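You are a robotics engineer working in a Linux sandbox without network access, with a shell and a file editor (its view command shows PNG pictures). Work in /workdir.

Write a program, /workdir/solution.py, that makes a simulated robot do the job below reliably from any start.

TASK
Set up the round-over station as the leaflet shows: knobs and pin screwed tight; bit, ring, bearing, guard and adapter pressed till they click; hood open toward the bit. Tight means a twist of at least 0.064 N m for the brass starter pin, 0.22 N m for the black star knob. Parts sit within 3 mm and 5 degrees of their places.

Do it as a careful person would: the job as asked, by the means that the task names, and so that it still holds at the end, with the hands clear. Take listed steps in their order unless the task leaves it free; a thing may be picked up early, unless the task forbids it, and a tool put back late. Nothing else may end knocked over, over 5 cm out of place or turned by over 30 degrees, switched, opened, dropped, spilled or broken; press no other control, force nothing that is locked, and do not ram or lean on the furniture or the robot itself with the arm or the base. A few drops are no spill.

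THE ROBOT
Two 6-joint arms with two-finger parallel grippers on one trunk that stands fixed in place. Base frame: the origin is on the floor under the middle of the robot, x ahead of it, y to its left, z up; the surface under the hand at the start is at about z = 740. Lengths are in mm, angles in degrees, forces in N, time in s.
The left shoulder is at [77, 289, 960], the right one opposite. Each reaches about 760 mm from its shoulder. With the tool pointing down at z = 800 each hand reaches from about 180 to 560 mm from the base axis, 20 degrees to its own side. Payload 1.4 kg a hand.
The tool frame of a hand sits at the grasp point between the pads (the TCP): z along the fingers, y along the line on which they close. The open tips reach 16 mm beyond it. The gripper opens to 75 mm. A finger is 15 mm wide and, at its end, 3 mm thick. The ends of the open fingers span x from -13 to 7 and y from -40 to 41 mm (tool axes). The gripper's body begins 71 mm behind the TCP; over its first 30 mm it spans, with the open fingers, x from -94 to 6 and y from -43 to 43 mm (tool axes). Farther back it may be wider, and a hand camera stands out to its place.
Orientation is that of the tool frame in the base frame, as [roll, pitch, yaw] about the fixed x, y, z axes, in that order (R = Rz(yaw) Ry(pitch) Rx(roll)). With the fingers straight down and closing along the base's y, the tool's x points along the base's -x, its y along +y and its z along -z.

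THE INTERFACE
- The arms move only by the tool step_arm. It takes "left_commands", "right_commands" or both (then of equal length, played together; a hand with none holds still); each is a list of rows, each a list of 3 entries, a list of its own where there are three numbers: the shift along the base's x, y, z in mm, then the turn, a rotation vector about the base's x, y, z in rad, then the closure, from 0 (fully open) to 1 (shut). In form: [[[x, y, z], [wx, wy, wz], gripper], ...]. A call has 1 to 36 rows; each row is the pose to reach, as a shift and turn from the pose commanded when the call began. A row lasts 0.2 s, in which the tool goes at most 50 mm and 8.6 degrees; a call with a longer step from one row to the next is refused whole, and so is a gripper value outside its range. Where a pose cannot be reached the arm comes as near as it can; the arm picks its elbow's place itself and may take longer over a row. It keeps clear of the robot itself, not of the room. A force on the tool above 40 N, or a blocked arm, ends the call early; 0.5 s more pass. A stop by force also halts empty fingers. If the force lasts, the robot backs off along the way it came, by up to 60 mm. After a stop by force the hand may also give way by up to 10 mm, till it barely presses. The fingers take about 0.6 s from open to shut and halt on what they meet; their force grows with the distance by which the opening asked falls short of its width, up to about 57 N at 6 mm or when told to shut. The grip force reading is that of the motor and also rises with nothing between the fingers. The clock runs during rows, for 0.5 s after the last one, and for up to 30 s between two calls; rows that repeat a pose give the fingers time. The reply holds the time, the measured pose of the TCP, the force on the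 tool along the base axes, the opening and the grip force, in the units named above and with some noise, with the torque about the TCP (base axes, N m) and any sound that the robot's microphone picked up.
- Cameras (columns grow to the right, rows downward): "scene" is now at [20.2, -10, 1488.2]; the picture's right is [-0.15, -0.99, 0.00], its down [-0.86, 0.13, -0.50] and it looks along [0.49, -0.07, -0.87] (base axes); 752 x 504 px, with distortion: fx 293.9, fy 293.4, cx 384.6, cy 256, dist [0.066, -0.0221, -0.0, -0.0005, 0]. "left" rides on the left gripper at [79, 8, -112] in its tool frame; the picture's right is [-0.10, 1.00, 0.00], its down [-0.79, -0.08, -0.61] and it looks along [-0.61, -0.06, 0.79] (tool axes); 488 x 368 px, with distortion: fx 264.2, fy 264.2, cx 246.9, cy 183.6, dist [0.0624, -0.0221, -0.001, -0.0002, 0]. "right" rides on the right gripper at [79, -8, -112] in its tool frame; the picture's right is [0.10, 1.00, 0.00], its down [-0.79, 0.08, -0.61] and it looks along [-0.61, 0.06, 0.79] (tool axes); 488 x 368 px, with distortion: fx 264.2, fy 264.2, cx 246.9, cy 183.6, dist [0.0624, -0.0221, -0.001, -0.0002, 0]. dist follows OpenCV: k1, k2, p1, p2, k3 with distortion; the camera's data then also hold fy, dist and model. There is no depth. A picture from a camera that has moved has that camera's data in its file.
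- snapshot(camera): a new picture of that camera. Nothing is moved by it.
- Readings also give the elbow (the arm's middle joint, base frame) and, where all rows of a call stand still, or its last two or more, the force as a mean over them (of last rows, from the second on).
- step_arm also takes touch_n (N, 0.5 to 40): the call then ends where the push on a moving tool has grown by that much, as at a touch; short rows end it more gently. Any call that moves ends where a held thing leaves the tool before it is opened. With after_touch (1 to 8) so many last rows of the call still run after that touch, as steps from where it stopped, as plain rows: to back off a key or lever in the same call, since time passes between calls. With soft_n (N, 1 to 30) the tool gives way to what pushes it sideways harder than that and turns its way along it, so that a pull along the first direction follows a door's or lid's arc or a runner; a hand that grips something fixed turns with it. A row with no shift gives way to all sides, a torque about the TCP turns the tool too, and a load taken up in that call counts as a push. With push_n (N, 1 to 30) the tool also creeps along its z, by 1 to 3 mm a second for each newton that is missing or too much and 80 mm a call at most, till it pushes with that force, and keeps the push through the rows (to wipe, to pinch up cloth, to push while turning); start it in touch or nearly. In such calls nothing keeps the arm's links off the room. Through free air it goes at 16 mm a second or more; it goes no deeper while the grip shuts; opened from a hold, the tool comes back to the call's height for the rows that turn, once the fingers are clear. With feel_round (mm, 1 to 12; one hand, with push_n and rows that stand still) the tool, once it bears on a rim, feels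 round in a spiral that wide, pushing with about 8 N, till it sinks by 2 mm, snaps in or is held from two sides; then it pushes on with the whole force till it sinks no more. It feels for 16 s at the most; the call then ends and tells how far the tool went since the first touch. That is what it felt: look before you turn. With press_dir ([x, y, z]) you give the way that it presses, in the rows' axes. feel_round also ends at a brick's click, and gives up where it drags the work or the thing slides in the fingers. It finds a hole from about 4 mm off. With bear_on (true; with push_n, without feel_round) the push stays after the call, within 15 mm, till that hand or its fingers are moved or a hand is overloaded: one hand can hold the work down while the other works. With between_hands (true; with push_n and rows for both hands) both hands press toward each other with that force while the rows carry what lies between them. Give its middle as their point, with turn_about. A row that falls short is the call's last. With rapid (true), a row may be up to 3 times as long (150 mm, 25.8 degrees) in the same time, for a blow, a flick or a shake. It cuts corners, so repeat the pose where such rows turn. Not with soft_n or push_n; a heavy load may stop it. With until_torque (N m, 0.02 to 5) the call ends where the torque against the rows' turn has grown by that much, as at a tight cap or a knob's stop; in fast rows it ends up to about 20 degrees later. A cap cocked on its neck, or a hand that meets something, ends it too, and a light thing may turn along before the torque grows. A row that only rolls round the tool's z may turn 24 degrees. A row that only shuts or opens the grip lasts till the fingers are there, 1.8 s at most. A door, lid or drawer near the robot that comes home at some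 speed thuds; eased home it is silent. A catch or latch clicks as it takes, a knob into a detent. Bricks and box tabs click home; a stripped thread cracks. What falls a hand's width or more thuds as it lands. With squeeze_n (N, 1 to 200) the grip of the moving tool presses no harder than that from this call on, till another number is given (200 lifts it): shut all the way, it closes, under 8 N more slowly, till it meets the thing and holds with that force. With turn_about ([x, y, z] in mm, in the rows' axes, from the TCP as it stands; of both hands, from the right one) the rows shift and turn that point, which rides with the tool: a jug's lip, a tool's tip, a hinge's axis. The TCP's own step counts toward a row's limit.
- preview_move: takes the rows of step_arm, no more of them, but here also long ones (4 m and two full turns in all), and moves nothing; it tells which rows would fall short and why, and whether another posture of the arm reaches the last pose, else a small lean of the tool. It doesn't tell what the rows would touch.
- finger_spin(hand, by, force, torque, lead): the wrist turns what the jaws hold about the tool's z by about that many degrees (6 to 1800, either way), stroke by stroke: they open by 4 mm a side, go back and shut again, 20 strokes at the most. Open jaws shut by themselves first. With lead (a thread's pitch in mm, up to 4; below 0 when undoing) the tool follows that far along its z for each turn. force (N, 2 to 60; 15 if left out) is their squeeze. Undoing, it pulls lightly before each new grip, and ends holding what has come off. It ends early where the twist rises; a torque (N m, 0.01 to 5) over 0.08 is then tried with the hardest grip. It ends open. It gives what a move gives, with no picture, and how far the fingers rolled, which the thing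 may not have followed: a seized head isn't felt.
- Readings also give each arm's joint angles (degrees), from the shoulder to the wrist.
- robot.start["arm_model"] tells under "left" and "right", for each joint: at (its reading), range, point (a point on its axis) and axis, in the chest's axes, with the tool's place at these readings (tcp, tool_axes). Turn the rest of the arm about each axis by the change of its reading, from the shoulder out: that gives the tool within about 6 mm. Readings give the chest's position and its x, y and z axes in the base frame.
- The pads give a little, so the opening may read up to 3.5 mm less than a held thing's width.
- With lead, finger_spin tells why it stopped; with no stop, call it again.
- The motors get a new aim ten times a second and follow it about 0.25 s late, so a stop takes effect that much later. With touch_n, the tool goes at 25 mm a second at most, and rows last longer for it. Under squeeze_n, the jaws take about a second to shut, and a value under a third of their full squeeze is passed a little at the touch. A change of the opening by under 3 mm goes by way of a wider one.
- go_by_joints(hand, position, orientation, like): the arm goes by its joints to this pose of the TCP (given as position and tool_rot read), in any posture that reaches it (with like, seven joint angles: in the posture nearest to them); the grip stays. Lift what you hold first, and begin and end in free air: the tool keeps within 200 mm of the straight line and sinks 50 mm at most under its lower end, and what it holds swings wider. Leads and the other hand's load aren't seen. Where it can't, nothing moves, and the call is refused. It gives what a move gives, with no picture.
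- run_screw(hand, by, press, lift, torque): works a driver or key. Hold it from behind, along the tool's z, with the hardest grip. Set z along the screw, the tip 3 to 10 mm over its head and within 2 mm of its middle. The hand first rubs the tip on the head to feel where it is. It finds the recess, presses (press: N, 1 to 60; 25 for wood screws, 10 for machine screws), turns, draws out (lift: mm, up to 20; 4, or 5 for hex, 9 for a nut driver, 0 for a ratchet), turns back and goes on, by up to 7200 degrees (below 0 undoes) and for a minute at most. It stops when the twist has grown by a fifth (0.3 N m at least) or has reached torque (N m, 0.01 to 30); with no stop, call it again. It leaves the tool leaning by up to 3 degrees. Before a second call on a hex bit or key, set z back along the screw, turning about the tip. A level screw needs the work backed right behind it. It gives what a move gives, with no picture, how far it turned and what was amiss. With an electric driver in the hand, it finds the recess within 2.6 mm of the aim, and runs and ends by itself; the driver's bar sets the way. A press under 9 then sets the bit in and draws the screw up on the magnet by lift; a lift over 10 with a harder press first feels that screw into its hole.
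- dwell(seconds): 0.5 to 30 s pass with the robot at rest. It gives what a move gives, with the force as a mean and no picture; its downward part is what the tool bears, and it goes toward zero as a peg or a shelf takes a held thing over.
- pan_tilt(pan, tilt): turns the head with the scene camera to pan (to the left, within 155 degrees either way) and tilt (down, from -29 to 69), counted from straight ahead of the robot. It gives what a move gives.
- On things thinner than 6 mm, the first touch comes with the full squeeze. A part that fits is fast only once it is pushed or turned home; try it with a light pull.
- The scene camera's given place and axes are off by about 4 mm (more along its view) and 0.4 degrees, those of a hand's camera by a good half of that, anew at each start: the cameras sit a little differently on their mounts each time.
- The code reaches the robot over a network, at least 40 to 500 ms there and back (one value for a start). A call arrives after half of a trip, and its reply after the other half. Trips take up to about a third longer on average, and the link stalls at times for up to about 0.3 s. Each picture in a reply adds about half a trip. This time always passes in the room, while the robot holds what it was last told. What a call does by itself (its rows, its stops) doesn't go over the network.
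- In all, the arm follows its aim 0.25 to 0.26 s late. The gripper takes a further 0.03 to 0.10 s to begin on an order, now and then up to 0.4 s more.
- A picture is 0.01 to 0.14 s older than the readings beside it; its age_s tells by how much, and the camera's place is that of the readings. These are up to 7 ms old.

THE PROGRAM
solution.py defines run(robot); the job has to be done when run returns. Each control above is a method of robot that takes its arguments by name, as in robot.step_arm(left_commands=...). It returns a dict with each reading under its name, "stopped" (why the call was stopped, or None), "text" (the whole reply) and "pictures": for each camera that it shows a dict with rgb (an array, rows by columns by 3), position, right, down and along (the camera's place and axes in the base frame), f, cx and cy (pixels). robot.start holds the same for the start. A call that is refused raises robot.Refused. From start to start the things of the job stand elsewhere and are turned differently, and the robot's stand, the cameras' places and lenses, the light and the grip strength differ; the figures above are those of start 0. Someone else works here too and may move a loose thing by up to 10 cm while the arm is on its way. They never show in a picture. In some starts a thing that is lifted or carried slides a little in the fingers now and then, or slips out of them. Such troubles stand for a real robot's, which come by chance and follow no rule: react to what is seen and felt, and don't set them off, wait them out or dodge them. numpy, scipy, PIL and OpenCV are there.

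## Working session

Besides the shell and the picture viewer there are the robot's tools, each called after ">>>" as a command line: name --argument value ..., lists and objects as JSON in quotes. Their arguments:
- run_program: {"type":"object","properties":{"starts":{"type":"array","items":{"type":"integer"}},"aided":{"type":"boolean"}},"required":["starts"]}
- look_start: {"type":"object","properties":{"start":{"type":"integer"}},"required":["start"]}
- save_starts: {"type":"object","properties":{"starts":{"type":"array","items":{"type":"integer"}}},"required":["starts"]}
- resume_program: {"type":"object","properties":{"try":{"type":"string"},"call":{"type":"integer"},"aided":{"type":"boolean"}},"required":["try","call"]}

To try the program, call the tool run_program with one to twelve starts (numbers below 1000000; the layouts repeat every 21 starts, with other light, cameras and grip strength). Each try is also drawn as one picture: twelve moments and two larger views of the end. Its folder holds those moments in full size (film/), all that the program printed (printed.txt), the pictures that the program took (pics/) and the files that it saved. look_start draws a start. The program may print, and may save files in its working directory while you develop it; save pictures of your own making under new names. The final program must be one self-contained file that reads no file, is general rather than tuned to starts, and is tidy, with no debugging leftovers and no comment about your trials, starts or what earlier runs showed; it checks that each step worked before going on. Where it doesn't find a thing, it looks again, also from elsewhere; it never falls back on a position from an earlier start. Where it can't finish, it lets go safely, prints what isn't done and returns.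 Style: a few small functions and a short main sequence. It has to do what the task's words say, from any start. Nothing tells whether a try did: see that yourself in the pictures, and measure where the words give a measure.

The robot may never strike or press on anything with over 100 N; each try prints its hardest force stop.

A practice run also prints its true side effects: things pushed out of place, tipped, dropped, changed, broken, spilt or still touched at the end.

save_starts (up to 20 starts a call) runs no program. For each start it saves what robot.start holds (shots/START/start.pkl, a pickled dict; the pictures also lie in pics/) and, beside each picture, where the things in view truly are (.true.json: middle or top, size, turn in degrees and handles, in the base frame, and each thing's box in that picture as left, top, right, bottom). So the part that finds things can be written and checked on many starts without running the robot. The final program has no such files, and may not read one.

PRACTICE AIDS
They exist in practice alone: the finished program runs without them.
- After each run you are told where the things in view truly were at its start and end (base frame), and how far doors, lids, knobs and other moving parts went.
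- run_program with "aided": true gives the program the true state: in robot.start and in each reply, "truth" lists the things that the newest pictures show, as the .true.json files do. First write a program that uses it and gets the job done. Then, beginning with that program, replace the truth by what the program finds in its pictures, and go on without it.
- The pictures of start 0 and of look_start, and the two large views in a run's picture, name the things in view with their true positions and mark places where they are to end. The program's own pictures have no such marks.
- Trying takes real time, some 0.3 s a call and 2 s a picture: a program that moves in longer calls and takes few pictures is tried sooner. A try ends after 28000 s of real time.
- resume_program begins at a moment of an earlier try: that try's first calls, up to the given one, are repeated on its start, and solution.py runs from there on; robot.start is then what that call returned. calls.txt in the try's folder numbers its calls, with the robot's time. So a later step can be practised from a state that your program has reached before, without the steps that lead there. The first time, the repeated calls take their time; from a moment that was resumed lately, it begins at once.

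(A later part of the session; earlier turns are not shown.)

```bash
cd /workdir; cat src/s2_kin.py; cat src/s4_motion.py
```

```text
# ---------------------------------------------------------------- the arms' joints

JOINT_ZERO = np.array([0, 0, 90, 90, 90, 0]) * DEG
JOINT_RANGE = np.array([(-140, 165), (-80, 112), (24, 170), (-85, 85), (6, 174), (-119, 119)]) * DEG
DOWN = np.diag([-1.0, 1, -1, 1])


def side_of(hand):
    return 1 if hand == "left" else -1


def chain(hand, q):
    """The tool's pose, and each joint's place and axis, at these joint angles."""
    s = side_of(hand)
    places = np.array([(60, 0, 919), (80, 0, 960), (80, 0, 1224), (325, 0, 1284), (325, 0, 1210), (325, 0, 1175.)])
    places[:, 1] = 300 * s
    axes = np.array([(0, 0, -s), (0, 1, 0), (0, 1, 0), (0, 1, 0), (s, 0, 0), (0, 0, s)], float)
    turns = Rotation.from_rotvec(axes * (q - JOINT_ZERO)[:, None]).as_matrix()
    T, links = np.eye(4), []
    for place, turn in zip(places, turns):
        T[:3, 3] += T[:3, :3] @ (place - turn @ place)
        T[:3, :3] = T[:3, :3] @ turn
        link = T.copy()
        link[:3, 3] = carry(T, place)
        links.append(link)
    T[:3, 3] = carry(T, np.array([281, 300 * s, 1043.7]))
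    links = np.array(links)
    return T @ DOWN, links, np.einsum("nij,nj->ni", links[:, :3, :3], axes)


def joint_jacobian(T, links, axes):
    return np.vstack([np.cross(axes, T[:3, 3] - links[:, :3, 3]).T, axes.T])


def joints_for(hand, T):
    """The joint angles of a tool pose with the elbow up; None out of reach."""
    s = side_of(hand)
    R = (T @ DOWN)[:3, :3]
    roll_axis, centre = R[:, 2], T[:3, 3] + R @ (44, 0, 166.3)
    swing = np.arctan2(centre[1] - 300 * s, centre[0] - 60)
    ahead, across = np.array([np.cos(swing), np.sin(swing), 0]), np.array([-np.sin(swing), np.cos(swing), 0])
    lean, slope = -np.arcsin(roll_axis @ across), np.arctan2(roll_axis @ ahead, roll_axis[2])
    u = (centre - (60, 300 * s, 0)) @ ahead + 74 * np.sin(slope) - 20
    v = centre[2] + 74 * np.cos(slope) - 960
    upper, fore, kink = 264, np.hypot(245, 60), np.arctan2(245, 60)
    bend = (u * u + v * v - upper ** 2 - fore ** 2) / (2 * upper * fore)
    if abs(bend) > 1:
        return None
    bend = np.arccos(bend)
    shoulder = np.arctan2(u, v) - np.arctan2(fore * np.sin(bend), upper + fore * np.cos(bend))
    wrist = Rotation.from_euler("ZYX", [swing, slope, lean]).as_matrix().T @ R
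    q = JOINT_ZERO + (-s * swing, shoulder, bend - kink, slope - shoulder - bend + kink, s * lean, s * yaw_of(wrist))
    return q if joint_room(q) > 0 else None


def joint_room(q):
    return min((q - JOINT_RANGE[:, 0]).min(), (JOINT_RANGE[:, 1] - q).min())


def error_basis(hand, q):
    """How a misplaced link, or a joint that sags under the arm's weight, moves the tool."""
    T, links, axes = chain(hand, q)
    columns = [adjoint(at(*-T[:3, 3]) @ link) for link in (at(*links[0, :3, 3]), *links)]
    masses = np.array([0, 1.5, 1.0, .4, .4, .9])
    centres = (links[:, :3, 3] + np.vstack([links[1:, :3, 3], T[:3, 3]])) / 2
    loads = [axes[j] @ np.cross(masses[j:] @ (centres[j:] - links[j, :3, 3]), (0, 0, -.01)) for j in range(1, 5)]
    return np.hstack(columns + [joint_jacobian(T, links, axes)[:, 1:5] * loads])


ARM_DOUBT = np.r_[np.tile([1.5] * 3 + [.6 * DEG] * 3, 7), np.array([.1, .1, .4, .4]) * DEG]


# ---------------------------------------------------------------- looking and moving

def tool(x, y, z, yaw=0.0, pitch=0.0):
    """A tool pose; with pitch, the wrist leans back toward the hand's camera."""
    return at(x, y, z, yaw) @ pose(turn=(0, -pitch, 0)) @ DOWN


def raised(T, height):
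    return at(z=height) @ T


def between(A, B, share):
    return moved(A, step_between(A, B) * share)


@lru_cache
def hand_points(opening):
    """Points on the outside of the gripper, its camera and the wrist, in the tool frame."""
    points = []
    for side in (-1, 1):
        for solid in FINGERS[side]:
            for share in np.linspace(0, 1, 4, endpoint=False):
                front, back, inner, rear = solid.corners[:4] * (1 - share) + solid.corners[4:] * share
                points += [p + (0, side * opening / 2, 0) for p in (back, inner, *np.linspace(front, rear, 4))]
    half = max(45, opening / 2 + 28)
    points += product(np.linspace(-94, 10, 5), np.linspace(-half, half, 5), (-71, -101))
    points += product((55, 80, 105), (-30, 0, 30), (-88, -112, -140))
    points += [(x - 44, y, z) for x, y in disc(36)[::10] for z in (-130, -170, -210)]
    return np.array(points)


def thing_points(name):
    return np.vstack([solid.edges[::2, :3] for solid in SHAPES[kind_of(name)]])


def within_reach(hand, T):
    """That pose, or the nearest one toward the arm's foot that the arm reaches."""
    inward = unit(np.array([60, 300 * side_of(hand), T[2, 3]]) - T[:3, 3])
    for back in range(0, 160, 8):
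        if joints_for(hand, at(*inward * back) @ T) is not None:
            return at(*inward * back) @ T
    raise Trouble("a place is out of reach")


class Cell:
    """The robot, with what it knows of the room."""

    def __init__(self, robot):
        self.robot, self.world, self.sounds = robot, World(), ""
        self.take(robot.start)
        self.aim, self.closure = dict(self.world.read), dict.fromkeys(HANDS, 0.0)
        for hand in HANDS:
            mount = inv(self.world.read[hand]) @ camera_pose(robot.start["pictures"][hand])
            self.world.put(hand + " camera", hand, mount, doubt(1.3, 2.6, .2, .2))

    def take(self, reply):
        self.reply, self.joints = reply, {}
        for hand in HANDS:
            turn = Rotation.from_euler("xyz", reply[hand + "_tool_rot"], degrees=True).as_rotvec()
            self.joints[hand] = np.delete(reply[hand + "_joint angles"], 2) * DEG
            self.world.note_arm(hand, pose(reply[hand + "_position"], turn), self.joints[hand])
            self.world.opening[hand] = reply[hand + "_opening"]

    def held(self, hand):
        return [name for name in self.world.things if self.world.parent[name] == hand]

    def force(self, hand):
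        return np.array(self.reply.get(hand + "_mean force", self.reply[hand + "_wrist_force"]))

    def snapshot(self, camera):
        reply, world = self.robot.snapshot(camera=camera), self.world
        data, self.sounds = reply["pictures"][camera], self.sounds + (reply.get("heard") or "")
        if camera + " camera" not in world.rest:
            world.put("scene camera", None, camera_pose(data), doubt(3, 6, .4, .4))
        self.picture = Picture(data, camera)
        return self.picture

    def look(self, hand, *wanted):
        """Fit the plate, these things and what the hand holds to a new picture; returns how well each shows."""
        picture, world, shares = self.snapshot(hand), self.world, {}
        held = self.held(hand)
        if not held and world.opening[hand] > 30:
            fit(world, picture, [hand])
        apart = [name for first in (*held, *wanted) for name in world.family(first)]
        for first in dict.fromkeys(("plate", *map(world.root, wanted), *held, *wanted)):
            names = [name for name in world.family(first) if first in apart or name not in apart]
            if first == "plate":
                shares.update(fit_wider(world, picture, names, hand + " slack", 3 * SLACK))
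            else:
                shares.update(fit_wider(world, picture, names, first, SLID if first in held else NUDGED))
        return shares

    def send(self, hand, poses, hold=1, **options):
        """Run the hand through these commanded poses. Returns why it stopped early, if it did."""
        poses = list(poses) + [poses[-1]] * hold
        for first in range(0, len(poses), 36):
            part = poses[first:first + 36]
            steps = [step_between(self.aim[hand], T) for T in part]
            rows = [[step[:3].tolist(), step[3:].tolist(), self.closure[hand]] for step in steps]
            self.take(self.robot.step_arm(**{hand + "_commands": rows}, **options))
            self.sounds += self.reply.get("heard") or ""
            stop = self.reply["stopped"] or ("out of reach" if "out of reach" in self.reply["text"] else None)
            self.aim[hand] = self.world.read[hand] if stop or "push_n" in options else part[-1]
            if stop:
                return stop
        return None

    def shift(self, hand, step, pace=6, hold=1, **options):
        """Move by a step from the commanded pose, at so many mm a row."""
        step = np.pad(np.array(step, float), (0, 6 - len(step)))
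        n = int(max(norm(step[:3]) / pace, norm(step[3:]) / (.4 * DEG * pace))) + 1
        return self.send(hand, [moved(self.aim[hand], step * (i + 1) / n) for i in range(n)], hold, **options)

    def jaws(self, hand, opening, **options):
        self.closure[hand] = float(np.clip(1 - opening / 75, 0, 1))
        return self.send(hand, [self.aim[hand]], 2, **options)

    def reading_for(self, hand, T):
        """What the hand's pose reads when it truly is at T."""
        q = joints_for(hand, within_reach(hand, T))
        return moved(T, -self.world.arm_error(hand, error_basis(hand, q)))

    def route(self, hand, goal, height):
        """Commanded poses: up to that height, across by the joints, and down to the goal."""
        ends = [self.aim[hand], self.reading_for(hand, goal)]
        tops = [within_reach(hand, raised(T, max(0, height - T[2, 3]))) for T in ends]
        a, b = (joints_for(hand, T) for T in tops)
        across = []
        for share in np.linspace(0, 1, int(abs(b - a).max() / (2 * DEG)) + 2):
            T = chain(hand, a + (b - a) * share)[0]
            across.append(raised(T, max(0, between(*tops, share)[2, 3] - T[2, 3])))
        return np.array([between(ends[0], tops[0], share) for share in np.linspace(0, 1, 8)] + across
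                        + [between(tops[1], ends[1], share) for share in np.linspace(0, 1, 8)])

    def travel(self, hand, goal, pace=26):
        """Go to a pose through free air, as low as the things on the way allow."""
        world, held = self.world, self.held(hand)
        if norm(step_between(self.aim[hand], world.read[hand]) * [1, 1, 1, 100, 100, 100]) > 6:
            self.aim[hand] = world.read[hand]
        points = np.vstack([hand_points(round(max(world.opening[hand], 75 * (1 - self.closure[hand]))))[::2]]
                           + [carry(inv(world.pose(hand)) @ world.pose(name), thing_points(name)) for name in held])
        obstacles, error = world.scene([hand, *held]), world.pose(hand) @ inv(world.read[hand])
        for height in np.arange(min(goal[2, 3], self.aim[hand][2, 3]), 1030, 14):
            path = self.route(hand, goal, height)
            gaps = clearance(obstacles, np.vstack([carry(error @ T, points) for T in path])).reshape(len(path), -1).min(1)
            ends = [np.maximum(0, norm(path[:, :2, 3] - T[:2, 3], axis=1) - 10) / 3 for T in (path[0], path[-1])]
            if (gaps > np.minimum(16, np.minimum(gaps[0] + ends[0], gaps[-1] + ends[1]) - 3)).all():
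                break
        lengths = [max(norm(step[:3]), norm(step[3:]) / DEG * 4.5) for step in map(step_between, path, path[1:])]
        along = np.r_[0, np.cumsum(lengths)] + np.arange(len(path)) * 1e-6
        time = np.linspace(0, 1, int(1.4 * along[-1] / pace) + 3)[1:]
        marks = np.interp(along[-1] * (time - .4 * np.sin(2 * np.pi * time) / (2 * np.pi)), along, range(len(path)))
        stop = self.send(hand, [between(path[int(m)], path[min(int(m) + 1, len(path) - 1)], m % 1) for m in marks], 4)
        if stop:
            raise Trouble(f"the {hand} hand stopped on its way: {stop}")

    def park(self, hand):
        aside = tool(250, 440 * side_of(hand), 1000)
        if norm(self.miss(hand, aside)[:3]) > 30:
            self.travel(hand, aside)

    def miss(self, name, goal):
        return step_between(self.world.pose(name), goal)

    def nudge(self, hand, name, step, pace=4, **options):
        """Move the hand so that its tool, or the part in it, makes a step."""
        now, grip = self.world.pose(name), self.world.pose(hand)
        return self.shift(hand, step_between(grip, moved(now, step) @ inv(now) @ grip), pace, 2, **options)
```

```bash
cd /workdir; cat src/s3_world.py
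```

```text
# ---------------------------------------------------------------- what is known of the room

def doubt(across, up, tilt, yaw):
    """Standard deviations of a pose, from mm and degrees."""
    return np.array([across, across, up, tilt * DEG, tilt * DEG, yaw * DEG])


SLACK = doubt(.6, .6, .15, .15)
ON_TABLE, SEATED = doubt(10, .3, .1, 7), doubt(.25, .25, .3, .6)
NUDGED, SLID = doubt(4, 1, 1, 4), doubt(3, 3, 6, 3)
SEEN = .45


class World:
    """Kalman filter. A frame rests on its parent: the base (None), a thing or a hand."""

    def __init__(self):
        self.x, self.P = np.zeros(0), np.zeros((0, 0))
        self.slots, self.rest, self.parent = {}, {}, {}
        self.read, self.basis, self.opening = {}, {}, {}
        self.things = []
        for hand in HANDS:
            self.forget(hand + " arm", ARM_DOUBT)
            self.forget(hand + " slack", SLACK)
        self.put("table", None, at(z=TABLE), np.zeros(6))

    def forget(self, key, sigma):
        if key not in self.slots:
            self.slots[key] = len(self.x) + np.arange(len(sigma))
            self.x, self.P = np.pad(self.x, (0, len(sigma))), np.pad(self.P, (0, len(sigma)))
        i = self.slots[key]
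        self.x[i] = self.P[i] = self.P[:, i] = 0
        self.P[i, i] = np.square(sigma)

    def loosen(self, key, sigma):
        self.P[self.slots[key], self.slots[key]] += np.square(sigma)

    def put(self, name, parent, rest, sigma):
        self.parent[name], self.rest[name] = parent, rest
        self.forget(name, sigma)
        if kind_of(name) in SHAPES and name not in self.things:
            self.things.append(name)

    def attach(self, name, parent, sigma):
        """Leave a thing where it is, and let it follow another frame from now on."""
        self.put(name, parent, inv(self.pose(parent)) @ self.pose(name), sigma)

    def note_arm(self, hand, read, q):
        if hand in self.read:
            kept = np.exp(-norm(step_between(self.read[hand], read) * [1, 1, 1, 200, 200, 200]) / 150)
            i = self.slots[hand + " slack"]
            self.x[i] *= kept
            self.P[i] *= kept
            self.P[:, i] *= kept
            self.loosen(hand + " slack", SLACK * np.sqrt(1 - kept ** 2))
        self.read[hand], self.basis[hand] = read, error_basis(hand, q)

    def arm_error(self, hand, basis):
        return basis @ self.x[self.slots[hand + " arm"]] + self.x[self.slots[hand + " slack"]]

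    def pose(self, name):
        if name is None:
            return np.eye(4)
        if name in HANDS:
            return moved(self.read[name], self.arm_error(name, self.basis[name]))
        return self.pose(self.parent[name]) @ self.rest[name] @ pose(*np.split(self.x[self.slots[name]], 2))

    def jacobian(self, name):
        """The twist of a frame about the base's origin for each entry of the state."""
        if name is None:
            return np.zeros((6, len(self.x)))
        if name in HANDS:
            J, about = self.jacobian(None), adjoint(at(*self.pose(name)[:3, 3]))
            J[:, self.slots[name + " arm"]], J[:, self.slots[name + " slack"]] = about @ self.basis[name], about
            return J
        J = self.jacobian(self.parent[name])
        J[:, self.slots[name]] = adjoint(self.pose(name))
        return J

    def family(self, name):
        """A thing and all that rests on it."""
        return [name] + [n for child in self.things if self.parent[child] == name for n in self.family(child)]

    def root(self, name):
        return self.root(self.parent[name]) if self.parent[name] in self.things else name

    def pieces(self, name):
        """The solids of a thing or of a hand's fingers, with their poses."""
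        T = self.pose(name)
        if name in HANDS:
            return [(T @ at(y=side * self.opening[name] / 2), FINGERS[side]) for side in (-1, 1)]
        return [(T, SHAPES[kind_of(name)])]

    def scene(self, without=()):
        palms = [(self.pose(hand), SHAPES["palm"]) for hand in HANDS if hand not in without]
        return palms + [p for name in (*self.things, *HANDS) if name not in without for p in self.pieces(name)]


def cast(pieces, eye, rays):
    """Distance, colour and upward part of the normal where each ray first meets a solid."""
    depth, colour, up = np.full(len(rays), np.inf), np.full((len(rays), 3), np.nan), np.zeros(len(rays))
    for T, solids in pieces:
        start, ways = carry(inv(T), eye), rays @ T[:3, :3]
        for solid in solids:
            centre = solid.middle - start
            k = np.flatnonzero(centre @ centre - (ways @ centre) ** 2 < solid.radius ** 2)
            if not len(k):
                continue
            normals = solid.planes[:, :3]
            closing = ways[k] @ normals.T + 1e-9
            reach = -(normals @ start + solid.planes[:, 3]) / closing
            entries = np.where(closing < 0, reach, -np.inf)
            enter, leave = entries.max(1), np.where(closing > 0, reach, np.inf).min(1)
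            rising = (normals @ T[2, :3])[entries.argmax(1)]
            for x, y, r in solid.bores:
                flat = ways[k, :2]
                off = start[:2] + flat * enter[:, None] - (x, y)
                a, b, c = (flat * flat).sum(1) + 1e-12, (off * flat).sum(1), (off * off).sum(1) - r * r
                enter = np.where(c < 0, enter + (np.sqrt(np.maximum(b * b - a * c, 0)) - b) / a, enter)
                rising = np.where(c < 0, 0, rising)
            hit = (0 < enter) & (enter < np.minimum(leave, depth[k]))
            depth[k[hit]], colour[k[hit]], up[k[hit]] = enter[hit], solid.colour, rising[hit]
    return depth, colour, up


def clearance(pieces, points):
    """How far each point stays from the solids at least, up to 40 mm."""
    gaps = np.full(len(points), 40.0)
    for T, solids in pieces:
        local = carry(inv(T), points)
        for solid in solids:
            k = np.flatnonzero(((local - solid.middle) ** 2).sum(1) < (solid.radius + 40) ** 2)
            if len(k):
                outside = (local[k] @ solid.planes[:, :3].T + solid.planes[:, 3]).max(1)
                for x, y, r in solid.bores:
                    outside = np.maximum(outside, r - norm(local[k, :2] - (x, y), axis=1))
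                gaps[k] = np.minimum(gaps[k], outside)
    return gaps


# ---------------------------------------------------------------- pictures

def camera_pose(picture):
    axes = np.array([picture["right"], picture["down"], picture["along"]]).T
    return pose(picture["position"], Rotation.from_matrix(axes).as_rotvec())


class Picture:
    def __init__(self, data, camera):
        self.frame, self.rgb, self.fields = camera + " camera", data["rgb"].astype(np.float32), {}
        self.size = np.array(self.rgb.shape[1::-1])
        self.f, self.c = np.array([data["f"], data["fy"]]), np.array([data["cx"], data["cy"]])
        self.dist = np.array(data["dist"], float)
        smooth = cv2.GaussianBlur(self.rgb, (0, 0), .7)
        gx, gy = cv2.Sobel(smooth, -1, 1, 0, scale=.25), cv2.Sobel(smooth, -1, 0, 1, scale=.25)
        scale = 1 / (np.sqrt((gx * gx + gy * gy).sum(2, keepdims=True)) + 20)
        gx, gy = gx * scale, gy * scale
        self.gradients = np.dstack([gx, gy, (gx * gx - gy * gy).sum(2), 2 * (gx * gy).sum(2)])

    def pixels(self, points):
        """Where points in the camera's frame show."""
        z = np.maximum(points[..., 2], 1e-3)
        x, y = np.clip(points[..., 0] / z, -1.7, 1.7), np.clip(points[..., 1] / z, -1.2, 1.2)
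        k1, k2, p1, p2, k3 = self.dist
        r = x * x + y * y
        gain = 1 + r * (k1 + r * (k2 + r * k3)) + 2 * (p1 * y + p2 * x)
        return np.stack([x * gain + p2 * r, y * gain + p1 * r], -1) * self.f + self.c

    def rays(self, pixels):
        K = np.array([[self.f[0], 0, self.c[0]], [0, self.f[1], self.c[1]], [0, 0, 1]])
        flat = cv2.undistortPoints(pixels.reshape(-1, 1, 2), K, self.dist).reshape(-1, 2)
        return unit(np.c_[flat, np.ones(len(flat))])

    def inside(self, pixels):
        return ((pixels > 3) & (pixels < self.size - 4)).all(-1)

    def response(self, pixels, edges, blur):
        """How well the picture's gradients suit the edges, for each set of pixel places."""
        if blur not in self.fields:
            field = cv2.GaussianBlur(self.gradients, (0, 0), blur) * np.sqrt(1 + blur ** 2 / 2, dtype=np.float32)
            field[[0, -1]] = field[:, [0, -1]] = 0
            self.fields[blur] = field.reshape(-1, 8)
        u, v = np.clip(pixels + .5, 0, self.size - 1).astype(np.int32).T
        n, step = edges.normals, edges.steps
        plain = np.where(step.any(1), .3, 1)
        wanted = np.c_[step * n[:, :1], step * n[:, 1:], plain * (n[:, 0] ** 2 - n[:, 1] ** 2), plain * 2 * n.prod(1)]
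        found = self.fields[blur].take((v * self.size[0] + u).T, axis=0)
        return found.reshape(len(found), -1) @ wanted.astype(np.float32).ravel()

    def profiles(self, edges, reach):
        """The contrast across each edge, in steps of half a pixel."""
        offsets = np.arange(-reach - 1, reach + 1.1, .5)
        along = edges.normals[:, ::-1] * (1, -1)
        across = edges.pixels[:, None] + offsets[:, None] * edges.normals[:, None]
        rgb = sum(cv2.remap(self.rgb, (across + k * along[:, None]).astype(np.float32), None, cv2.INTER_CUBIC,
                            borderMode=cv2.BORDER_REPLICATE) for k in (-.8, 0, .8)) / 3
        change = (rgb[:, 4:] + rgb[:, 3:-1] - rgb[:, :-4] - rgb[:, 1:-3]) / 3
        size, agreed = norm(change, axis=2), np.einsum("nsc,nc->ns", change, edges.steps)
        agreed = np.maximum(agreed, 0) * np.clip(1.4 * agreed / (size + 1e-6), 0, 1)
        return np.where(edges.steps.any(1)[:, None], agreed, size), offsets[2:-2]


def nearest_peaks(profiles, offsets, expected, width):
    """For each edge, the offset and weight of the clearest contrast near the expected offset."""
    middle = profiles[:, 1:-1]
    peak = (middle >= profiles[:, :-2]) & (middle > profiles[:, 2:]) & (middle > 4)
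    worth = peak * middle / (middle + 15) * np.exp(-.5 * ((offsets[1:-1] - expected[:, None]) / width) ** 2)
    i, j = np.arange(len(worth)), worth.argmax(1)
    a, b, c = profiles[i, j], profiles[i, j + 1], profiles[i, j + 2]
    found = worth[i, j] > 0
    return found * (offsets[j + 1] + .25 * (a - c) / np.minimum(a - 2 * b + c, -1e-6)), found * b / (b + 15)


class Edges:
    """The edge samples of some things that a picture should show."""

    def __init__(self, world, picture, names, blockers, most=2000):
        camera = world.pose(picture.frame)
        eye, into = camera[:3, 3], inv(camera)
        parts = [(i, into @ T, solid.edges_from(carry(inv(T), eye)))
                 for i, name in enumerate(names) for T, solids in world.pieces(name) for solid in solids]
        self.owners = np.concatenate([np.full(len(e), i) for i, _, e in parts])
        self.points = np.vstack([carry(T, e[:, :3]) for _, T, e in parts])
        ways = np.vstack([e[:, 3:] @ T[:3, :3].T for _, T, e in parts])
        self.pixels = picture.pixels(self.points)
        along = picture.pixels(self.points + .5 * ways) - self.pixels
        self.normals, self.steps = unit(along)[:, ::-1] * (1, -1), np.zeros_like(ways)
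        depth = self.points[:, 2]
        self.keep((depth > 30) & picture.inside(self.pixels) & (norm(along, axis=1) * depth > .1 * picture.f[0]))
        self.thin(3 * most)
        if len(self.points):
            self.drop_hidden(picture, camera, blockers)
        self.thin(most)

    def keep(self, which):
        self.__dict__ = {key: value[which] for key, value in vars(self).items()}

    def thin(self, most):
        self.keep(np.random.default_rng(0).permutation(len(self.points))[:most])

    def drop_hidden(self, picture, camera, blockers):
        """Also notes the change of colour across an edge, where the model can tell it."""
        beside = [picture.rays(self.pixels + k * self.normals) for k in (1.3, -1.3)]
        rays = np.vstack([unit(self.points), *beside]) @ camera[:3, :3].T
        depth, colour, up = (a.reshape(3, len(self.points), -1) for a in cast(blockers, camera[:3, 3], rays))
        lit = colour * (.8 + .2 * up)
        step = np.nan_to_num(lit[1] - lit[2]) * (colour[1] != colour[2]).any(1, keepdims=True)
        self.steps = unit(step) * (norm(step, axis=1, keepdims=True) > 35)
        self.keep((depth[..., 0] + [[1], [12], [12]] > norm(self.points, axis=1)).all(0))

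    def flow(self, picture):
        """Pixel motion for a twist of the samples in the camera's frame."""
        x, y, z = self.points.T
        shift = np.moveaxis(np.array([[z, 0 * z, -x], [0 * z, z, -y]]) / z ** 2, 2, 0) * picture.f[:, None]
        return np.concatenate([shift, np.cross(self.points[:, None], shift)], axis=2)


# ---------------------------------------------------------------- fitting the models

def relative(world, picture, names):
    """The twists of things in the camera's frame for each entry of the state."""
    into, own = adjoint(inv(world.pose(picture.frame))), world.jacobian(picture.frame)
    return np.vstack([into @ (world.jacobian(name) - own) for name in names])


def align(picture, edges, spread):
    """Random search for the twist, within its covariance, that lays the edges on the picture."""
    rng, flow = np.random.default_rng(0), edges.flow(picture)
    metric, firmness = np.einsum("nij,nik->jk", flow, flow) / len(flow), inv(spread)
    width = np.sqrt(np.trace(metric @ spread))
    if width < 1.2:
        return np.zeros(6)

    def draw(covariance, n):
        return rng.normal(size=(n, 6)) @ np.linalg.cholesky((covariance + covariance.T) / 2).T

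    twists = draw(2 * spread, int(np.clip(300 * width, 800, 4000)))
    for blur in [b for b in (6, 4, 3, 2, 1.5) if b < width / 2] + [1.5, 1, 1]:
        places = edges.pixels + (twists @ flow.reshape(-1, 6).T).reshape(len(twists), -1, 2)
        worth = picture.response(places, edges, blur) - .3 * ((twists @ firmness) * twists).sum(1)
        best = twists[np.argsort(-worth)[:24]]
        steps = draw(inv(firmness + metric / blur ** 2), 600) * rng.uniform(.1, 1, (600, 1))
        twists = np.vstack([best, np.tile(best, (25, 1)) + steps])
    return best[0]


def fit(world, picture, names, least=SEEN):
    """Fit things that move as one. Returns how much of each shows as its model says (nan: out of view).

    The filter takes the result in only if the share of all edges is at least `least`; else all shares are 0.
    """
    start = world.x.copy()
    edges = Edges(world, picture, names, world.scene(), 300)
    if len(edges.points) < 12:
        return dict.fromkeys(names, np.nan)
    G = relative(world, picture, names[:1])
    scatter = adjoint(at(*edges.points.mean(0))) * doubt(.06, .12, .06, .06)
    spread = G @ world.P @ G.T + scatter @ scatter.T
    world.x += world.P @ G.T @ np.linalg.solve(spread, align(picture, edges, spread))
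    for widths in ((2.5, 2, 1.5, 1), (1, .8, .7)):
        edges, G = Edges(world, picture, names, world.scene()), relative(world, picture, names)
        if len(edges.points) < 12:
            world.x = start
            return dict.fromkeys(names, np.nan)
        n = len(edges.points)
        A = np.zeros((n, len(names), 6))
        A[np.arange(n), edges.owners] = np.einsum("ni,nij->nj", edges.normals, edges.flow(picture))
        A = A.reshape(n, -1)
        spread = G @ world.P @ G.T + np.kron(np.eye(len(names)), scatter @ scatter.T)
        profiles, offsets = picture.profiles(edges, 2 + int(2 * widths[0]))
        behind, twist = G @ (start - world.x), np.zeros(len(G))
        for width in widths:
            found, weight = nearest_peaks(profiles, offsets, A @ twist, width)
            weight *= np.where(edges.steps.any(1), 1, .6) / (1 + ((found - A @ twist) / (.7 * width)) ** 2) ** 2
            information = A.T @ (A * weight[:, None])
            gain = inv(np.eye(len(G)) + information @ spread)
            pull = gain @ A.T @ (weight * (found - A @ behind))
            twist = behind + spread @ pull
        world.x = start + world.P @ G.T @ pull
    met = (weight > 0) & (abs(found - A @ twist) < 1)
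    if met.mean() < least:
        world.x = start
        return dict.fromkeys(names, 0.0)
    world.P -= world.P @ G.T @ gain @ information @ G @ world.P
    world.P = (world.P + world.P.T) / 2
    counts = np.bincount(edges.owners, minlength=len(names))
    return {name: met[edges.owners == i].mean() if counts[i] >= 12 else np.nan for i, name in enumerate(names)}


def fit_wider(world, picture, names, key, sigma):
    """Fit; where the match is weak, try also with more doubt about one frame and keep the better."""
    before = world.x.copy(), world.P.copy()
    shares = fit(world, picture, names)
    if not shares[names[0]] < .62:
        return shares
    narrow, (world.x, world.P) = (world.x, world.P), before
    world.loosen(key, sigma)
    wide = fit(world, picture, names)
    if wide[names[0]] > shares[names[0]] + .1:
        return wide
    world.x, world.P = narrow
    return shares


# ---------------------------------------------------------------- searching a picture

def shade(rgb):
    """Hue and brightness, in units of their usual spread."""
    total = rgb.sum(-1, keepdims=True) + 30
    return np.concatenate([(rgb + 10) / total / .045, np.log(total) / .3], -1).astype(np.float32)


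def rendered(world, picture, pieces, low, high, n):
    """A grid of pixels with the points, in the camera's frame, and the colours that the model shows there."""
    pixels = np.array(list(product(*np.linspace(low, high, n).T)))
    pixels = pixels[picture.inside(pixels)]
    camera, rays = world.pose(picture.frame), picture.rays(pixels)
    depth, colour, _ = cast(pieces, camera[:3, 3], rays @ camera[:3, :3].T)
    hit = np.isfinite(depth)
    return pixels[hit], rays[hit] * depth[hit, None], colour[hit]


def balanced(world, picture):
    """The picture's shades, with its light and colour cast taken out."""
    pixels, _, colours = rendered(world, picture, world.scene(), (4, 4), picture.size - 5, 40)
    u, v = pixels.astype(int).T
    return shade(cv2.blur(picture.rgb, (2, 2)) / np.nanmedian(picture.rgb[v, u] / colours, axis=0))


def likeness(shades, pixels, colours):
    """How far each set of pixels has these colours, from 0 to 1; metal may have any."""
    u, v = np.moveaxis(np.clip(pixels + .5, 0, np.array(shades.shape[1::-1]) - 1).astype(np.int32), -1, 0)
    return np.nan_to_num(np.exp(-.5 * np.square(shades[v, u] - shade(colours)).sum(-1)), nan=.5).mean(-1)


def looks_of(world, picture, name, others, most):
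    """A thing's visible edges, and points on its faces with their colours."""
    own = [piece for member in world.family(name) for piece in world.pieces(member)]
    edges = Edges(world, picture, world.family(name), own + others, most)
    if len(edges.points) < 20:
        return edges, [], []
    return edges, *rendered(world, picture, own, edges.pixels.min(0), edges.pixels.max(0), int(most ** .5))[1:]


def evidence(world, picture, shades, name):
    """How many of a thing's edges show sharply in the picture, their share, and how far its colours match."""
    edges, points, colours = looks_of(world, picture, name, world.scene(world.family(name)), 900)
    if not len(points):
        return 0, 0, 0
    edges.steps *= 0
    profiles, offsets = picture.profiles(edges, 4)
    sharp = profiles[:, abs(offsets) <= 1].max(1) - np.median(profiles, 1) > 3.5
    return sharp.sum(), sharp.mean(), likeness(shades, picture.pixels(points), colours)


def free_spots(world, picture, name, area):
    """Places on the table with room for a thing, that no other thing hides."""
    spots = np.array(list(product(np.arange(*area[:2], 6), np.arange(*area[2:], 6), [TABLE + 30])))
    corners = np.vstack([solid.corners[:, :2] for solid in SHAPES[kind_of(name)]])
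    room = min(*corners.max(0), *-corners.min(0), 30) - 8
    camera = world.pose(picture.frame)
    ways = spots - camera[:3, 3]
    others = world.scene(["table", *world.family(name)])
    clear = (cast(others, camera[:3, 3], unit(ways))[0] > norm(ways, axis=1)) & (clearance(others, spots) > room)
    return spots[clear & picture.inside(picture.pixels(carry(inv(camera), spots)))] - (0, 0, 30)


def candidates(world, picture, shades, name, area, stances):
    """The likeliest poses of a thing that rests in one of these stances."""
    camera, spots, found, kept = world.pose(picture.frame), free_spots(world, picture, name, area), [], []
    if not len(spots):
        return []
    middle = spots[norm(spots - spots.mean(0), axis=1).argmin()]
    blur = np.clip(round(6 * picture.f[0] / norm(middle - camera[:3, 3])), 2, 6)
    shifts = ((spots - middle) @ camera[:3, :3])[:, None].astype(np.float32)
    for stance in stances:
        world.put(name, None, at(*middle) @ stance, ON_TABLE)
        edges, points, colours = looks_of(world, picture, name, world.pieces("table"), 90)
        if len(points):
            worth = np.concatenate([picture.response(picture.pixels(edges.points + part), edges, blur)
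                                    * likeness(shades, picture.pixels(points + part), colours)
                                    for part in np.array_split(shifts, 1 + len(shifts) // 500)]) / len(edges.points)
            found += [(worth[i], at(*spots[i]) @ stance) for i in np.argsort(-worth)[:20]]
    for _, T in sorted(found, key=lambda pair: -pair[0]):
        if len(kept) < 10 and all(norm(step_between(T, other) * [1, 1, 1, 60, 60, 60]) > 20 for other in kept):
            kept.append(T)
    return kept


def search(world, picture, name, area, stances):
    """Look for a thing all over an area. Returns the poses that it may have, the likeliest first."""
    before, trials = world.pose(name), []
    world.put(name, None, at(z=-1000), ON_TABLE)
    shades = balanced(world, picture)
    for T in candidates(world, picture, shades, name, area, stances):
        world.put(name, None, T, ON_TABLE)
        x, P = world.x.copy(), world.P.copy()
        fit(world, picture, world.family(name), 0)
        count, share, alike = evidence(world, picture, shades, name)
        trials.append((count * (2 - 1 / (share + .01)) * alike, world.pose(name), share, alike))
        world.x, world.P = x, P
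    trials.sort(key=lambda trial: -trial[0])
    world.trials = trials
    found = [T for worth, T, share, alike in trials if share > .72 and alike > .2]
    world.put(name, None, found[0] if found else before, ON_TABLE)
    if found:
        fit(world, picture, world.family(name), 0)
    return found
```

```bash
cd /workdir; cat src/s5_plan.py
```

```text
# ---------------------------------------------------------------- the leaflet's steps, and how to grip for them

class Place:
    """Where a part rests on a base. It meets its guide `entry` higher, coming from `aside` along x."""

    def __init__(self, base, rest, entry=0.0, aside=0.0, short=0.0):
        self.base, self.rest, self.entry, self.aside, self.short = base, rest, entry, aside, short


SEATS = {
    "bit": Place("plate", at(0, 0, -33.8), 22.4),
    "ring": Place("plate", at(0, 0, -6.4), 6.4, short=4),
    "bearing": Place("bit", at(0, 0, 40.3), 9.1),
    "pin": Place("plate", at(-50, -65), 9, short=6),
    "fence": Place("plate", at(68), 15.5),
    "left knob": Place("plate", at(68, 100, 5.7), 9.8, short=6),
    "right knob": Place("plate", at(68, -100, 5.7), 9.8, short=6),
    "hood": Place("fence", at(-11.9), 5.7, aside=5),
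    "adapter": Place("hood", at(0, 0, 35.1), 19),
    "right featherboard": Place("fence", at(-49.4, -92, 49.9), 9, aside=-4),
    "left featherboard": Place("fence", at(-49.4, 92, 49.9), 9, aside=-4),
    "guard": Place("fence", at(-49.4, 0, 49.9), 9),
}
CLICKS = ("bit", "ring", "bearing", "adapter", "guard")
TWISTS = {"pin": .18, "knob": .42}
ROUND = ("bit", "ring", "bearing", "pin", "knob", "adapter")


class Grip:
    """Where the fingers take a part, in its frame: their width, and how low their tips go."""

    def __init__(self, width, low, yaws, pad=7, x=0, ys=(0,)):
        self.width, self.low, self.yaws, self.pad, self.x, self.ys = width, low, yaws, pad, x, ys
        self.wide, self.loose = round(min(75, width + 16)), round(width + 8)

    def tool_on_part(self, yaw, pitch, y):
        T = tool(self.x, y, 0, yaw, pitch) @ at(-.5 + .36 * self.pad, 0, -16 + .93 * self.pad)
        return raised(T, self.low - carry(T, np.array([(6.5, 0, 16), (-5, 0, 16), (-13, 0, 8)]))[:, 2].min())


def degrees(first, last, gap):
    return np.arange(first, last + .1, gap) * DEG


ALL_ROUND, SQUARE, PITCHES = degrees(-180, 168, 12), degrees(0, 180, 180), degrees(-20, 50, 5)
GRIPS = {
    "bit": [Grip(32.4, 27.5, np.r_[degrees(-70, -40, 15), degrees(110, 140, 15)], 4)],
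    "ring": [Grip(55.4, 2.5, ALL_ROUND, 2)],
    "bearing": [Grip(19, .5, ALL_ROUND, 4)],
    "pin": [Grip(13.6, 13, ALL_ROUND, 8)],
    "knob": [Grip(32, 39, degrees(18, 342, 36), 9)],
    "adapter": [Grip(34.4, 28, ALL_ROUND, 9)],
    "hood": [Grip(31.6, 38, ALL_ROUND, 8)],
    "fence": [Grip(18, 29, SQUARE + 90 * DEG, 11, -49.4, (0, -15, 15, -30, 30))],
    "featherboard": [Grip(22.2, 13, SQUARE, 8), Grip(16.2, 13, SQUARE + 90 * DEG, 8)],
    "guard": [Grip(50, 4, SQUARE, 7), Grip(17.1, 6, SQUARE + 90 * DEG, 6)],
}
Move = namedtuple("Move", "cost name hand grip hold place end")


def strain(hand, T, obstacles, opening, lifts=(0, 45)):
    """How awkward a tool pose is, with the lifts over it: infinite if out of reach or in collision."""
    room = np.inf
    for lift in lifts[::-1]:
        q = joints_for(hand, raised(T, lift))
        if q is None or abs(q[5]) > 113 * DEG:
            return np.inf
        room = min(room, joint_room(q) / DEG)
    gap = clearance(obstacles, carry(T, hand_points(opening))).min()
    return np.inf if gap < -.5 else 6 / (gap + 1.5) + 12 / (room + 2) + .3 * abs(q[4] - np.pi / 2)


def easiest_move(world, name, start, place):
    """The easiest way to take a part at a pose and set it in a place; None if there is none."""
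    kind, obstacles, best = kind_of(name), world.scene([*world.family(name), *HANDS]), None
    base = world.pose(place.base) @ at(z=place.short)
    ends = [place.rest @ at(yaw=yaw) for yaw in (ALL_ROUND if kind in ROUND else [0])]
    for pitch, grip, hand in product(sorted(PITCHES, key=lambda pitch: abs(pitch - 8 * DEG)), GRIPS[kind], HANDS):
        for y in grip.ys:
            least = abs(pitch - 8 * DEG) / (12 * DEG) + abs(y) / 30
            if best and least + .7 > best.cost:
                continue
            holds = [grip.tool_on_part(yaw, pitch, y) for yaw in grip.yaws]
            takes = np.array([strain(hand, start @ hold, obstacles, grip.wide) for hold in holds])
            for i in takes.argsort()[:1 if kind in ROUND else None]:
                if np.isfinite(takes[i]):
                    sets = np.array([strain(hand, base @ end @ holds[i], obstacles, grip.loose) for end in ends])
                    cost = least + takes[i] + sets.min()
                    if kind in TWISTS and place is SEATS[name]:
                        cost += 25 / max(np.isfinite(sets).sum() - 3, .1)
                    if cost < (best.cost if best else 40):
                        best = Move(cost, name, hand, grip, holds[i], place, ends[sets.argmin()])
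    return best


def stopovers(world, name):
    """Places where a part can be set down to be gripped anew."""
    if name in ON_HOLDER and kind_of(name) != "knob":
        twins = [SEATS[other] for other in SEATS if other != name and kind_of(other) == kind_of(name)]
        places = [Place("holder", ON_HOLDER[name], 14), *twins]
    elif name == "fence":
        x, y = world.pose(name)[:2, 3]
        places = [Place("table", at(a, b, 0, yaw_of(world.pose(name)) - turn))
                  for a, b, turn in product(np.arange(330, x + 20, 30), (y + 10, y + 40, y + 70), degrees(0, 30, 15))]
    else:
        places = [Place("table", at(x, y)) for x, y in product((270, 320), range(-200, 201, 50))]
    others = world.scene(["table", *world.family(name), *HANDS])
    points = lambda place: carry(world.pose(place.base) @ place.rest, thing_points(name))
    return [place for place in places if clearance(others, points(place)).min() > (12 if place.base == "table" else -2)]


def next_move(world, name):
    """The move into the part's seat or, if no grip serves for that, to a stopover."""
    start, seat = world.pose(name), SEATS[name]
    direct = easiest_move(world, name, start, seat)
    if direct:
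        return direct
    pairs = []
    for place in stopovers(world, name):
        second = easiest_move(world, name, world.pose(place.base) @ place.rest, seat)
        first = second and easiest_move(world, name, start, place)
        if first:
            pairs.append((first.cost + second.cost, first))
    if not pairs:
        raise Trouble(f"no grip brings the {name} to its place")
    return min(pairs, key=lambda pair: pair[0])[1]
```

```bash
cd /workdir; cat src/s6_job.py
```

```text
# ---------------------------------------------------------------- finding things

def upright(first, last, gap, lift=0):
    return [at(z=lift, yaw=yaw) for yaw in degrees(first, last, gap)]


WHERE = {
    "plate": ((330, 600, -250, 150), upright(-20, 20, 5, 39.8)),
    "leaflet": ((560, 850, -400, 150), upright(-21, 21, 3)),
    "other leaflet": ((560, 850, 150, 800), upright(-21, 21, 3)),
    "holder": ((280, 680, 0, 480), upright(-45, 45, 5)),
    "fence": ((280, 700, -580, -150), upright(50, 130, 4)),
    "adapter": ((200, 720, -520, 100), [at()]),
    "hood": ((180, 680, -520, 100), upright(-180, 165, 15)),
}


def overview(cell):
    for hand in HANDS:
        cell.park(hand)
    return cell.snapshot("scene")


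def survey(cell):
    cell.take(cell.robot.pan_tilt(pan=0, tilt=60))
    picture = overview(cell)
    for name, where in WHERE.items():
        cell.world.put(name, None, at(z=-1000), ON_TABLE)
        for part in ON_HOLDER if name == "holder" else ():
            cell.world.put(part, name, ON_HOLDER[part], SEATED)
        search(cell.world, picture, name, *where)


def viewpoints(world, name):
    """Hands and tool poses with a free view of a thing, the easiest first."""
    spot, views = raised(world.pose(name), 20)[:3, 3], []
    obstacles = world.scene([name, *HANDS])
    for hand, yaw, pitch in product(HANDS, degrees(-90, 90, 30), degrees(-5, 25, 15)):
        T = tool(*spot, yaw, pitch) @ at(z=-105)
        eye = (T @ world.rest[hand + " camera"])[:3, 3]
        hidden = cast(obstacles, eye, unit(spot - eye)[None])[0][0] < norm(spot - eye)
        views.append((strain(hand, T, obstacles, 75, (0,)) + 3 * hidden + .3 * abs(yaw) - pitch, hand, T))
    return [(hand, T) for cost, hand, T in sorted(views, key=lambda view: view[0]) if np.isfinite(cost)]


def examine(cell, name):
    """Search near a thing's supposed place with a hand's camera, if need be from another side."""
    world = cell.world
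    x, y = world.pose(name)[:2, 3]
    for hand, T in viewpoints(world, name)[:9:4]:
        cell.park(HANDS[hand == "left"])
        cell.closure[hand] = 0
        cell.travel(hand, T)
        cell.look(hand)
        if search(world, cell.picture, name, (x - 50, x + 50, y - 50, y + 50), WHERE[name][1]):
            return True
    return False


def locate(cell, name):
    root = cell.world.root(name)
    if root not in WHERE or root == "plate":
        raise Trouble("lost " + name)
    search(cell.world, overview(cell), root, *WHERE[root])
    if root in ("hood", "adapter"):
        examine(cell, root)


def sight(cell, hand, name):
    if not cell.look(hand, name)[name] >= SEEN:
        raise Trouble(f"the {name} is not where it should be")


# ---------------------------------------------------------------- taking and placing

def lower(cell, hand, name, goal, stop, entry=-9, most=6):
    """Steer the tool or its part down to `stop` over a goal, until a push or a click. Returns the height reached.

    It waits over the guide's entry till it is in line, and goes straight on from there.
    """
    waits = 0
    for _ in range(36):
        miss = cell.miss(name, goal())
        height, aside = -miss[2], norm(miss[:2])
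        if abs(height - stop) < (.8 if stop < 5 else 2) or cell.force(hand)[2] > most or "snap" in cell.sounds:
            break
        stride = min(height - stop, max(3, .7 * (height - max(entry + 2, -2))))
        if entry + 1 < height < entry + 6 and aside > .8 and waits < 5:
            stride, waits = height - entry - 3, waits + 1
        step = miss * (.9 if aside > 3 else .6) * (height > entry + 1)
        cell.nudge(hand, name, np.r_[step[:2], -stride, step[3:]], max(1.6, stride / 3))
    return -cell.miss(name, goal())[2]


def ease(cell, hand):
    """Take the push off what the hand bears on."""
    if cell.force(hand)[2] > 5:
        cell.shift(hand, (0, 0, cell.force(hand)[2] / 2), 3, 2)


def take(cell, move):
    world, name, hand = cell.world, move.name, move.hand
    goal = lambda: world.pose(name) @ move.hold
    cell.park(HANDS[hand == "left"])
    cell.closure[hand], cell.sounds = 1 - move.grip.wide / 75, ""
    cell.travel(hand, raised(goal(), 48))
    sight(cell, hand, name)
    lower(cell, hand, hand, goal, 22)
    sight(cell, hand, name)
    if lower(cell, hand, hand, goal, 0) > 3:
        raise Trouble(f"the fingers met something beside the {name}")
    cell.jaws(hand, 0)
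    if not -5 < world.opening[hand] - move.grip.width < 3:
        cell.jaws(hand, move.grip.wide)
        raise Trouble(f"the fingers missed the {name}")
    world.attach(name, hand, doubt(1.2, 1, 2, 4))
    cell.shift(hand, (0, 0, 40), 5, 2)
    sight(cell, hand, name)


def insert(cell, move):
    """Set the part into its guide; where it lands on the rim, lift it and aim anew."""
    world, name, hand, place = cell.world, move.name, move.hand, move.place
    goal = lambda: world.pose(place.base) @ move.end
    beside = lambda: world.pose(place.base) @ at(place.aside) @ move.end
    cell.travel(hand, raised(beside(), place.entry + 30) @ inv(world.pose(name)) @ world.pose(hand), 20)
    sight(cell, hand, name)
    for attempt in range(8):
        lower(cell, hand, name, beside, place.entry + 9)
        sight(cell, hand, name)
        over = cell.aim[hand]
        lower(cell, hand, name, goal, -4, place.entry, 5 + attempt / 2)
        if "snap" in cell.sounds:
            return
        sight(cell, hand, name)
        miss = cell.miss(name, goal())
        if -miss[2] < max(place.short + 1.3, place.entry - 2.5) and norm(miss[:2]) < 2:
            return
        cell.shift(hand, step_between(cell.aim[hand], raised(over, 2)), 3, 2)
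    raise Trouble(f"the {name} does not go in")


def press(cell, hand, name, goal):
    lower(cell, hand, name, goal, -8, 99, 30)
    if "snap" not in cell.sounds:
        raise Trouble("no click was heard")


def let_go(cell, move):
    world, name, hand = cell.world, move.name, move.hand
    ease(cell, hand)
    off = inv(world.pose(move.place.base) @ move.end) @ world.pose(name)
    world.put(name, move.place.base, move.end @ at(yaw=yaw_of(off)), doubt(1, 1, 1.5, 2))
    cell.jaws(hand, world.opening[hand] + 10)


def press_ring(cell, move):
    """Push it flush with the fingertips."""
    cell.shift(move.hand, (0, 0, 14), 5, 2)
    cell.jaws(move.hand, 43)
    goal = lambda: cell.world.pose("plate") @ raised(move.end, 6.4 - move.grip.low) @ move.hold
    lower(cell, move.hand, move.hand, goal, 6)
    press(cell, move.hand, move.hand, goal)


def leave(cell, move):
    """Lift the hand off a part and check that it sits in its place."""
    world, name, place = cell.world, move.name, move.place
    cell.shift(move.hand, (0, 0, 40), 6, 2)
    sight(cell, move.hand, name)
    rest = inv(world.pose(place.base)) @ world.pose(name)
    off = step_between(move.end, rest)
    if place.base != "table":
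        if norm(off[:3]) > 3 or tilt_of(rest) > 5 * DEG:
            raise Trouble(f"the {name} does not sit in its place")
        world.put(name, place.base, move.end @ at(yaw=off[5] * (kind_of(name) in ROUND)), SEATED)


# ---------------------------------------------------------------- screwing

def stroke_range(cell, hand, tool_at, now, obstacles, opening):
    """The lowest and highest angle, about the present one, at which the hand may hold a screw."""
    ends = []
    for way in (-1, 1):
        angles = now + way * degrees(0, 120, 4)
        free = [np.isfinite(strain(hand, tool_at(a, 3), obstacles, opening, (-3, 12))) for a in angles[1:]]
        ends.append(angles[max(0, np.argmin(free + [False]) - 2)])
    middle = np.clip(np.mean(ends), now - 60 * DEG, now + 60 * DEG)
    return max(ends[0], middle - 65 * DEG), min(ends[1], middle + 65 * DEG)


def screw(cell, move):
    """Turn a part down its thread, stroke by stroke, until the twist on it is high enough."""
    world, name, hand = cell.world, move.name, move.hand
    axis, hold = world.pose(move.place.base) @ move.place.rest, inv(world.pose(name)) @ world.pose(hand)
    tool_at = lambda angle, height: axis @ at(z=height, yaw=angle) @ hold
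    angle_now = lambda near: near + yaw_of(at(yaw=-near) @ inv(axis) @ world.pose(hand) @ inv(hold))

    def swing(first, last, height, **options):
        angles = np.linspace(first, last, int(abs(last - first) / (7 * DEG)) + 2)[1:]
        return cell.send(hand, [cell.reading_for(hand, tool_at(a, height)) for a in angles], 2, **options)

    angle, height = angle_now(0), move.place.short
    low, high = stroke_range(cell, hand, tool_at, angle, world.scene([name, *HANDS]), move.grip.loose)
    for _ in range(int(9 * 2 * np.pi / (high - low))):
        first, stopped = angle, swing(angle, low, height - 2.5, until_torque=.07)
        angle = angle_now(low) if stopped else low
        while stopped and angle > low:
            angle -= 2.5 * DEG
            swing(angle + DEG, angle, height - 1.5)
            if cell.reply[hand + "_wrist_torque"][2] > TWISTS[kind_of(name)]:
                swing(angle, angle_now(angle) + .5 * DEG, height)
                return
        height = max(0, height - (first - angle) / (2 * np.pi))
        world.attach(name, move.place.base, SEATED)
        cell.jaws(hand, move.grip.loose + 2)
        swing(angle, high, height)
        cell.jaws(hand, 0)
        world.attach(name, hand, doubt(1, 1, 1, 3))
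        angle = high
    raise Trouble(f"the {name} does not get tight")


# ---------------------------------------------------------------- the job

def carry_out(cell, move):
    name, final = move.name, move.place is SEATS[move.name]
    goal = lambda: cell.world.pose(move.place.base) @ move.end
    take(cell, move)
    insert(cell, move)
    if final and kind_of(name) in TWISTS:
        screw(cell, move)
    elif final and name in CLICKS and name != "ring":
        press(cell, move.hand, name, goal)
    elif name != "ring" and -cell.miss(name, goal())[2] > .8:
        lower(cell, move.hand, name, goal, -3, 99, 14)
    let_go(cell, move)
    if final and name == "ring":
        press_ring(cell, move)
    leave(cell, move)
    return final


def mount(cell, name):
    if name == "hood":
        examine(cell, name)
    for _ in range(3):
        try:
            if carry_out(cell, next_move(cell.world, name)):
                return
        except Trouble as trouble:
            print(trouble)
            if cell.world.parent[name] in HANDS or cell.world.root(name) == "plate":
                overview(cell)
                raise
            locate(cell, name)
    raise Trouble("gave up")


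def run(robot):
    cell = Cell(robot)
    survey(cell)
    for name in SEATS:
        mount(cell, name)
    for hand in HANDS:
        cell.park(hand)
```

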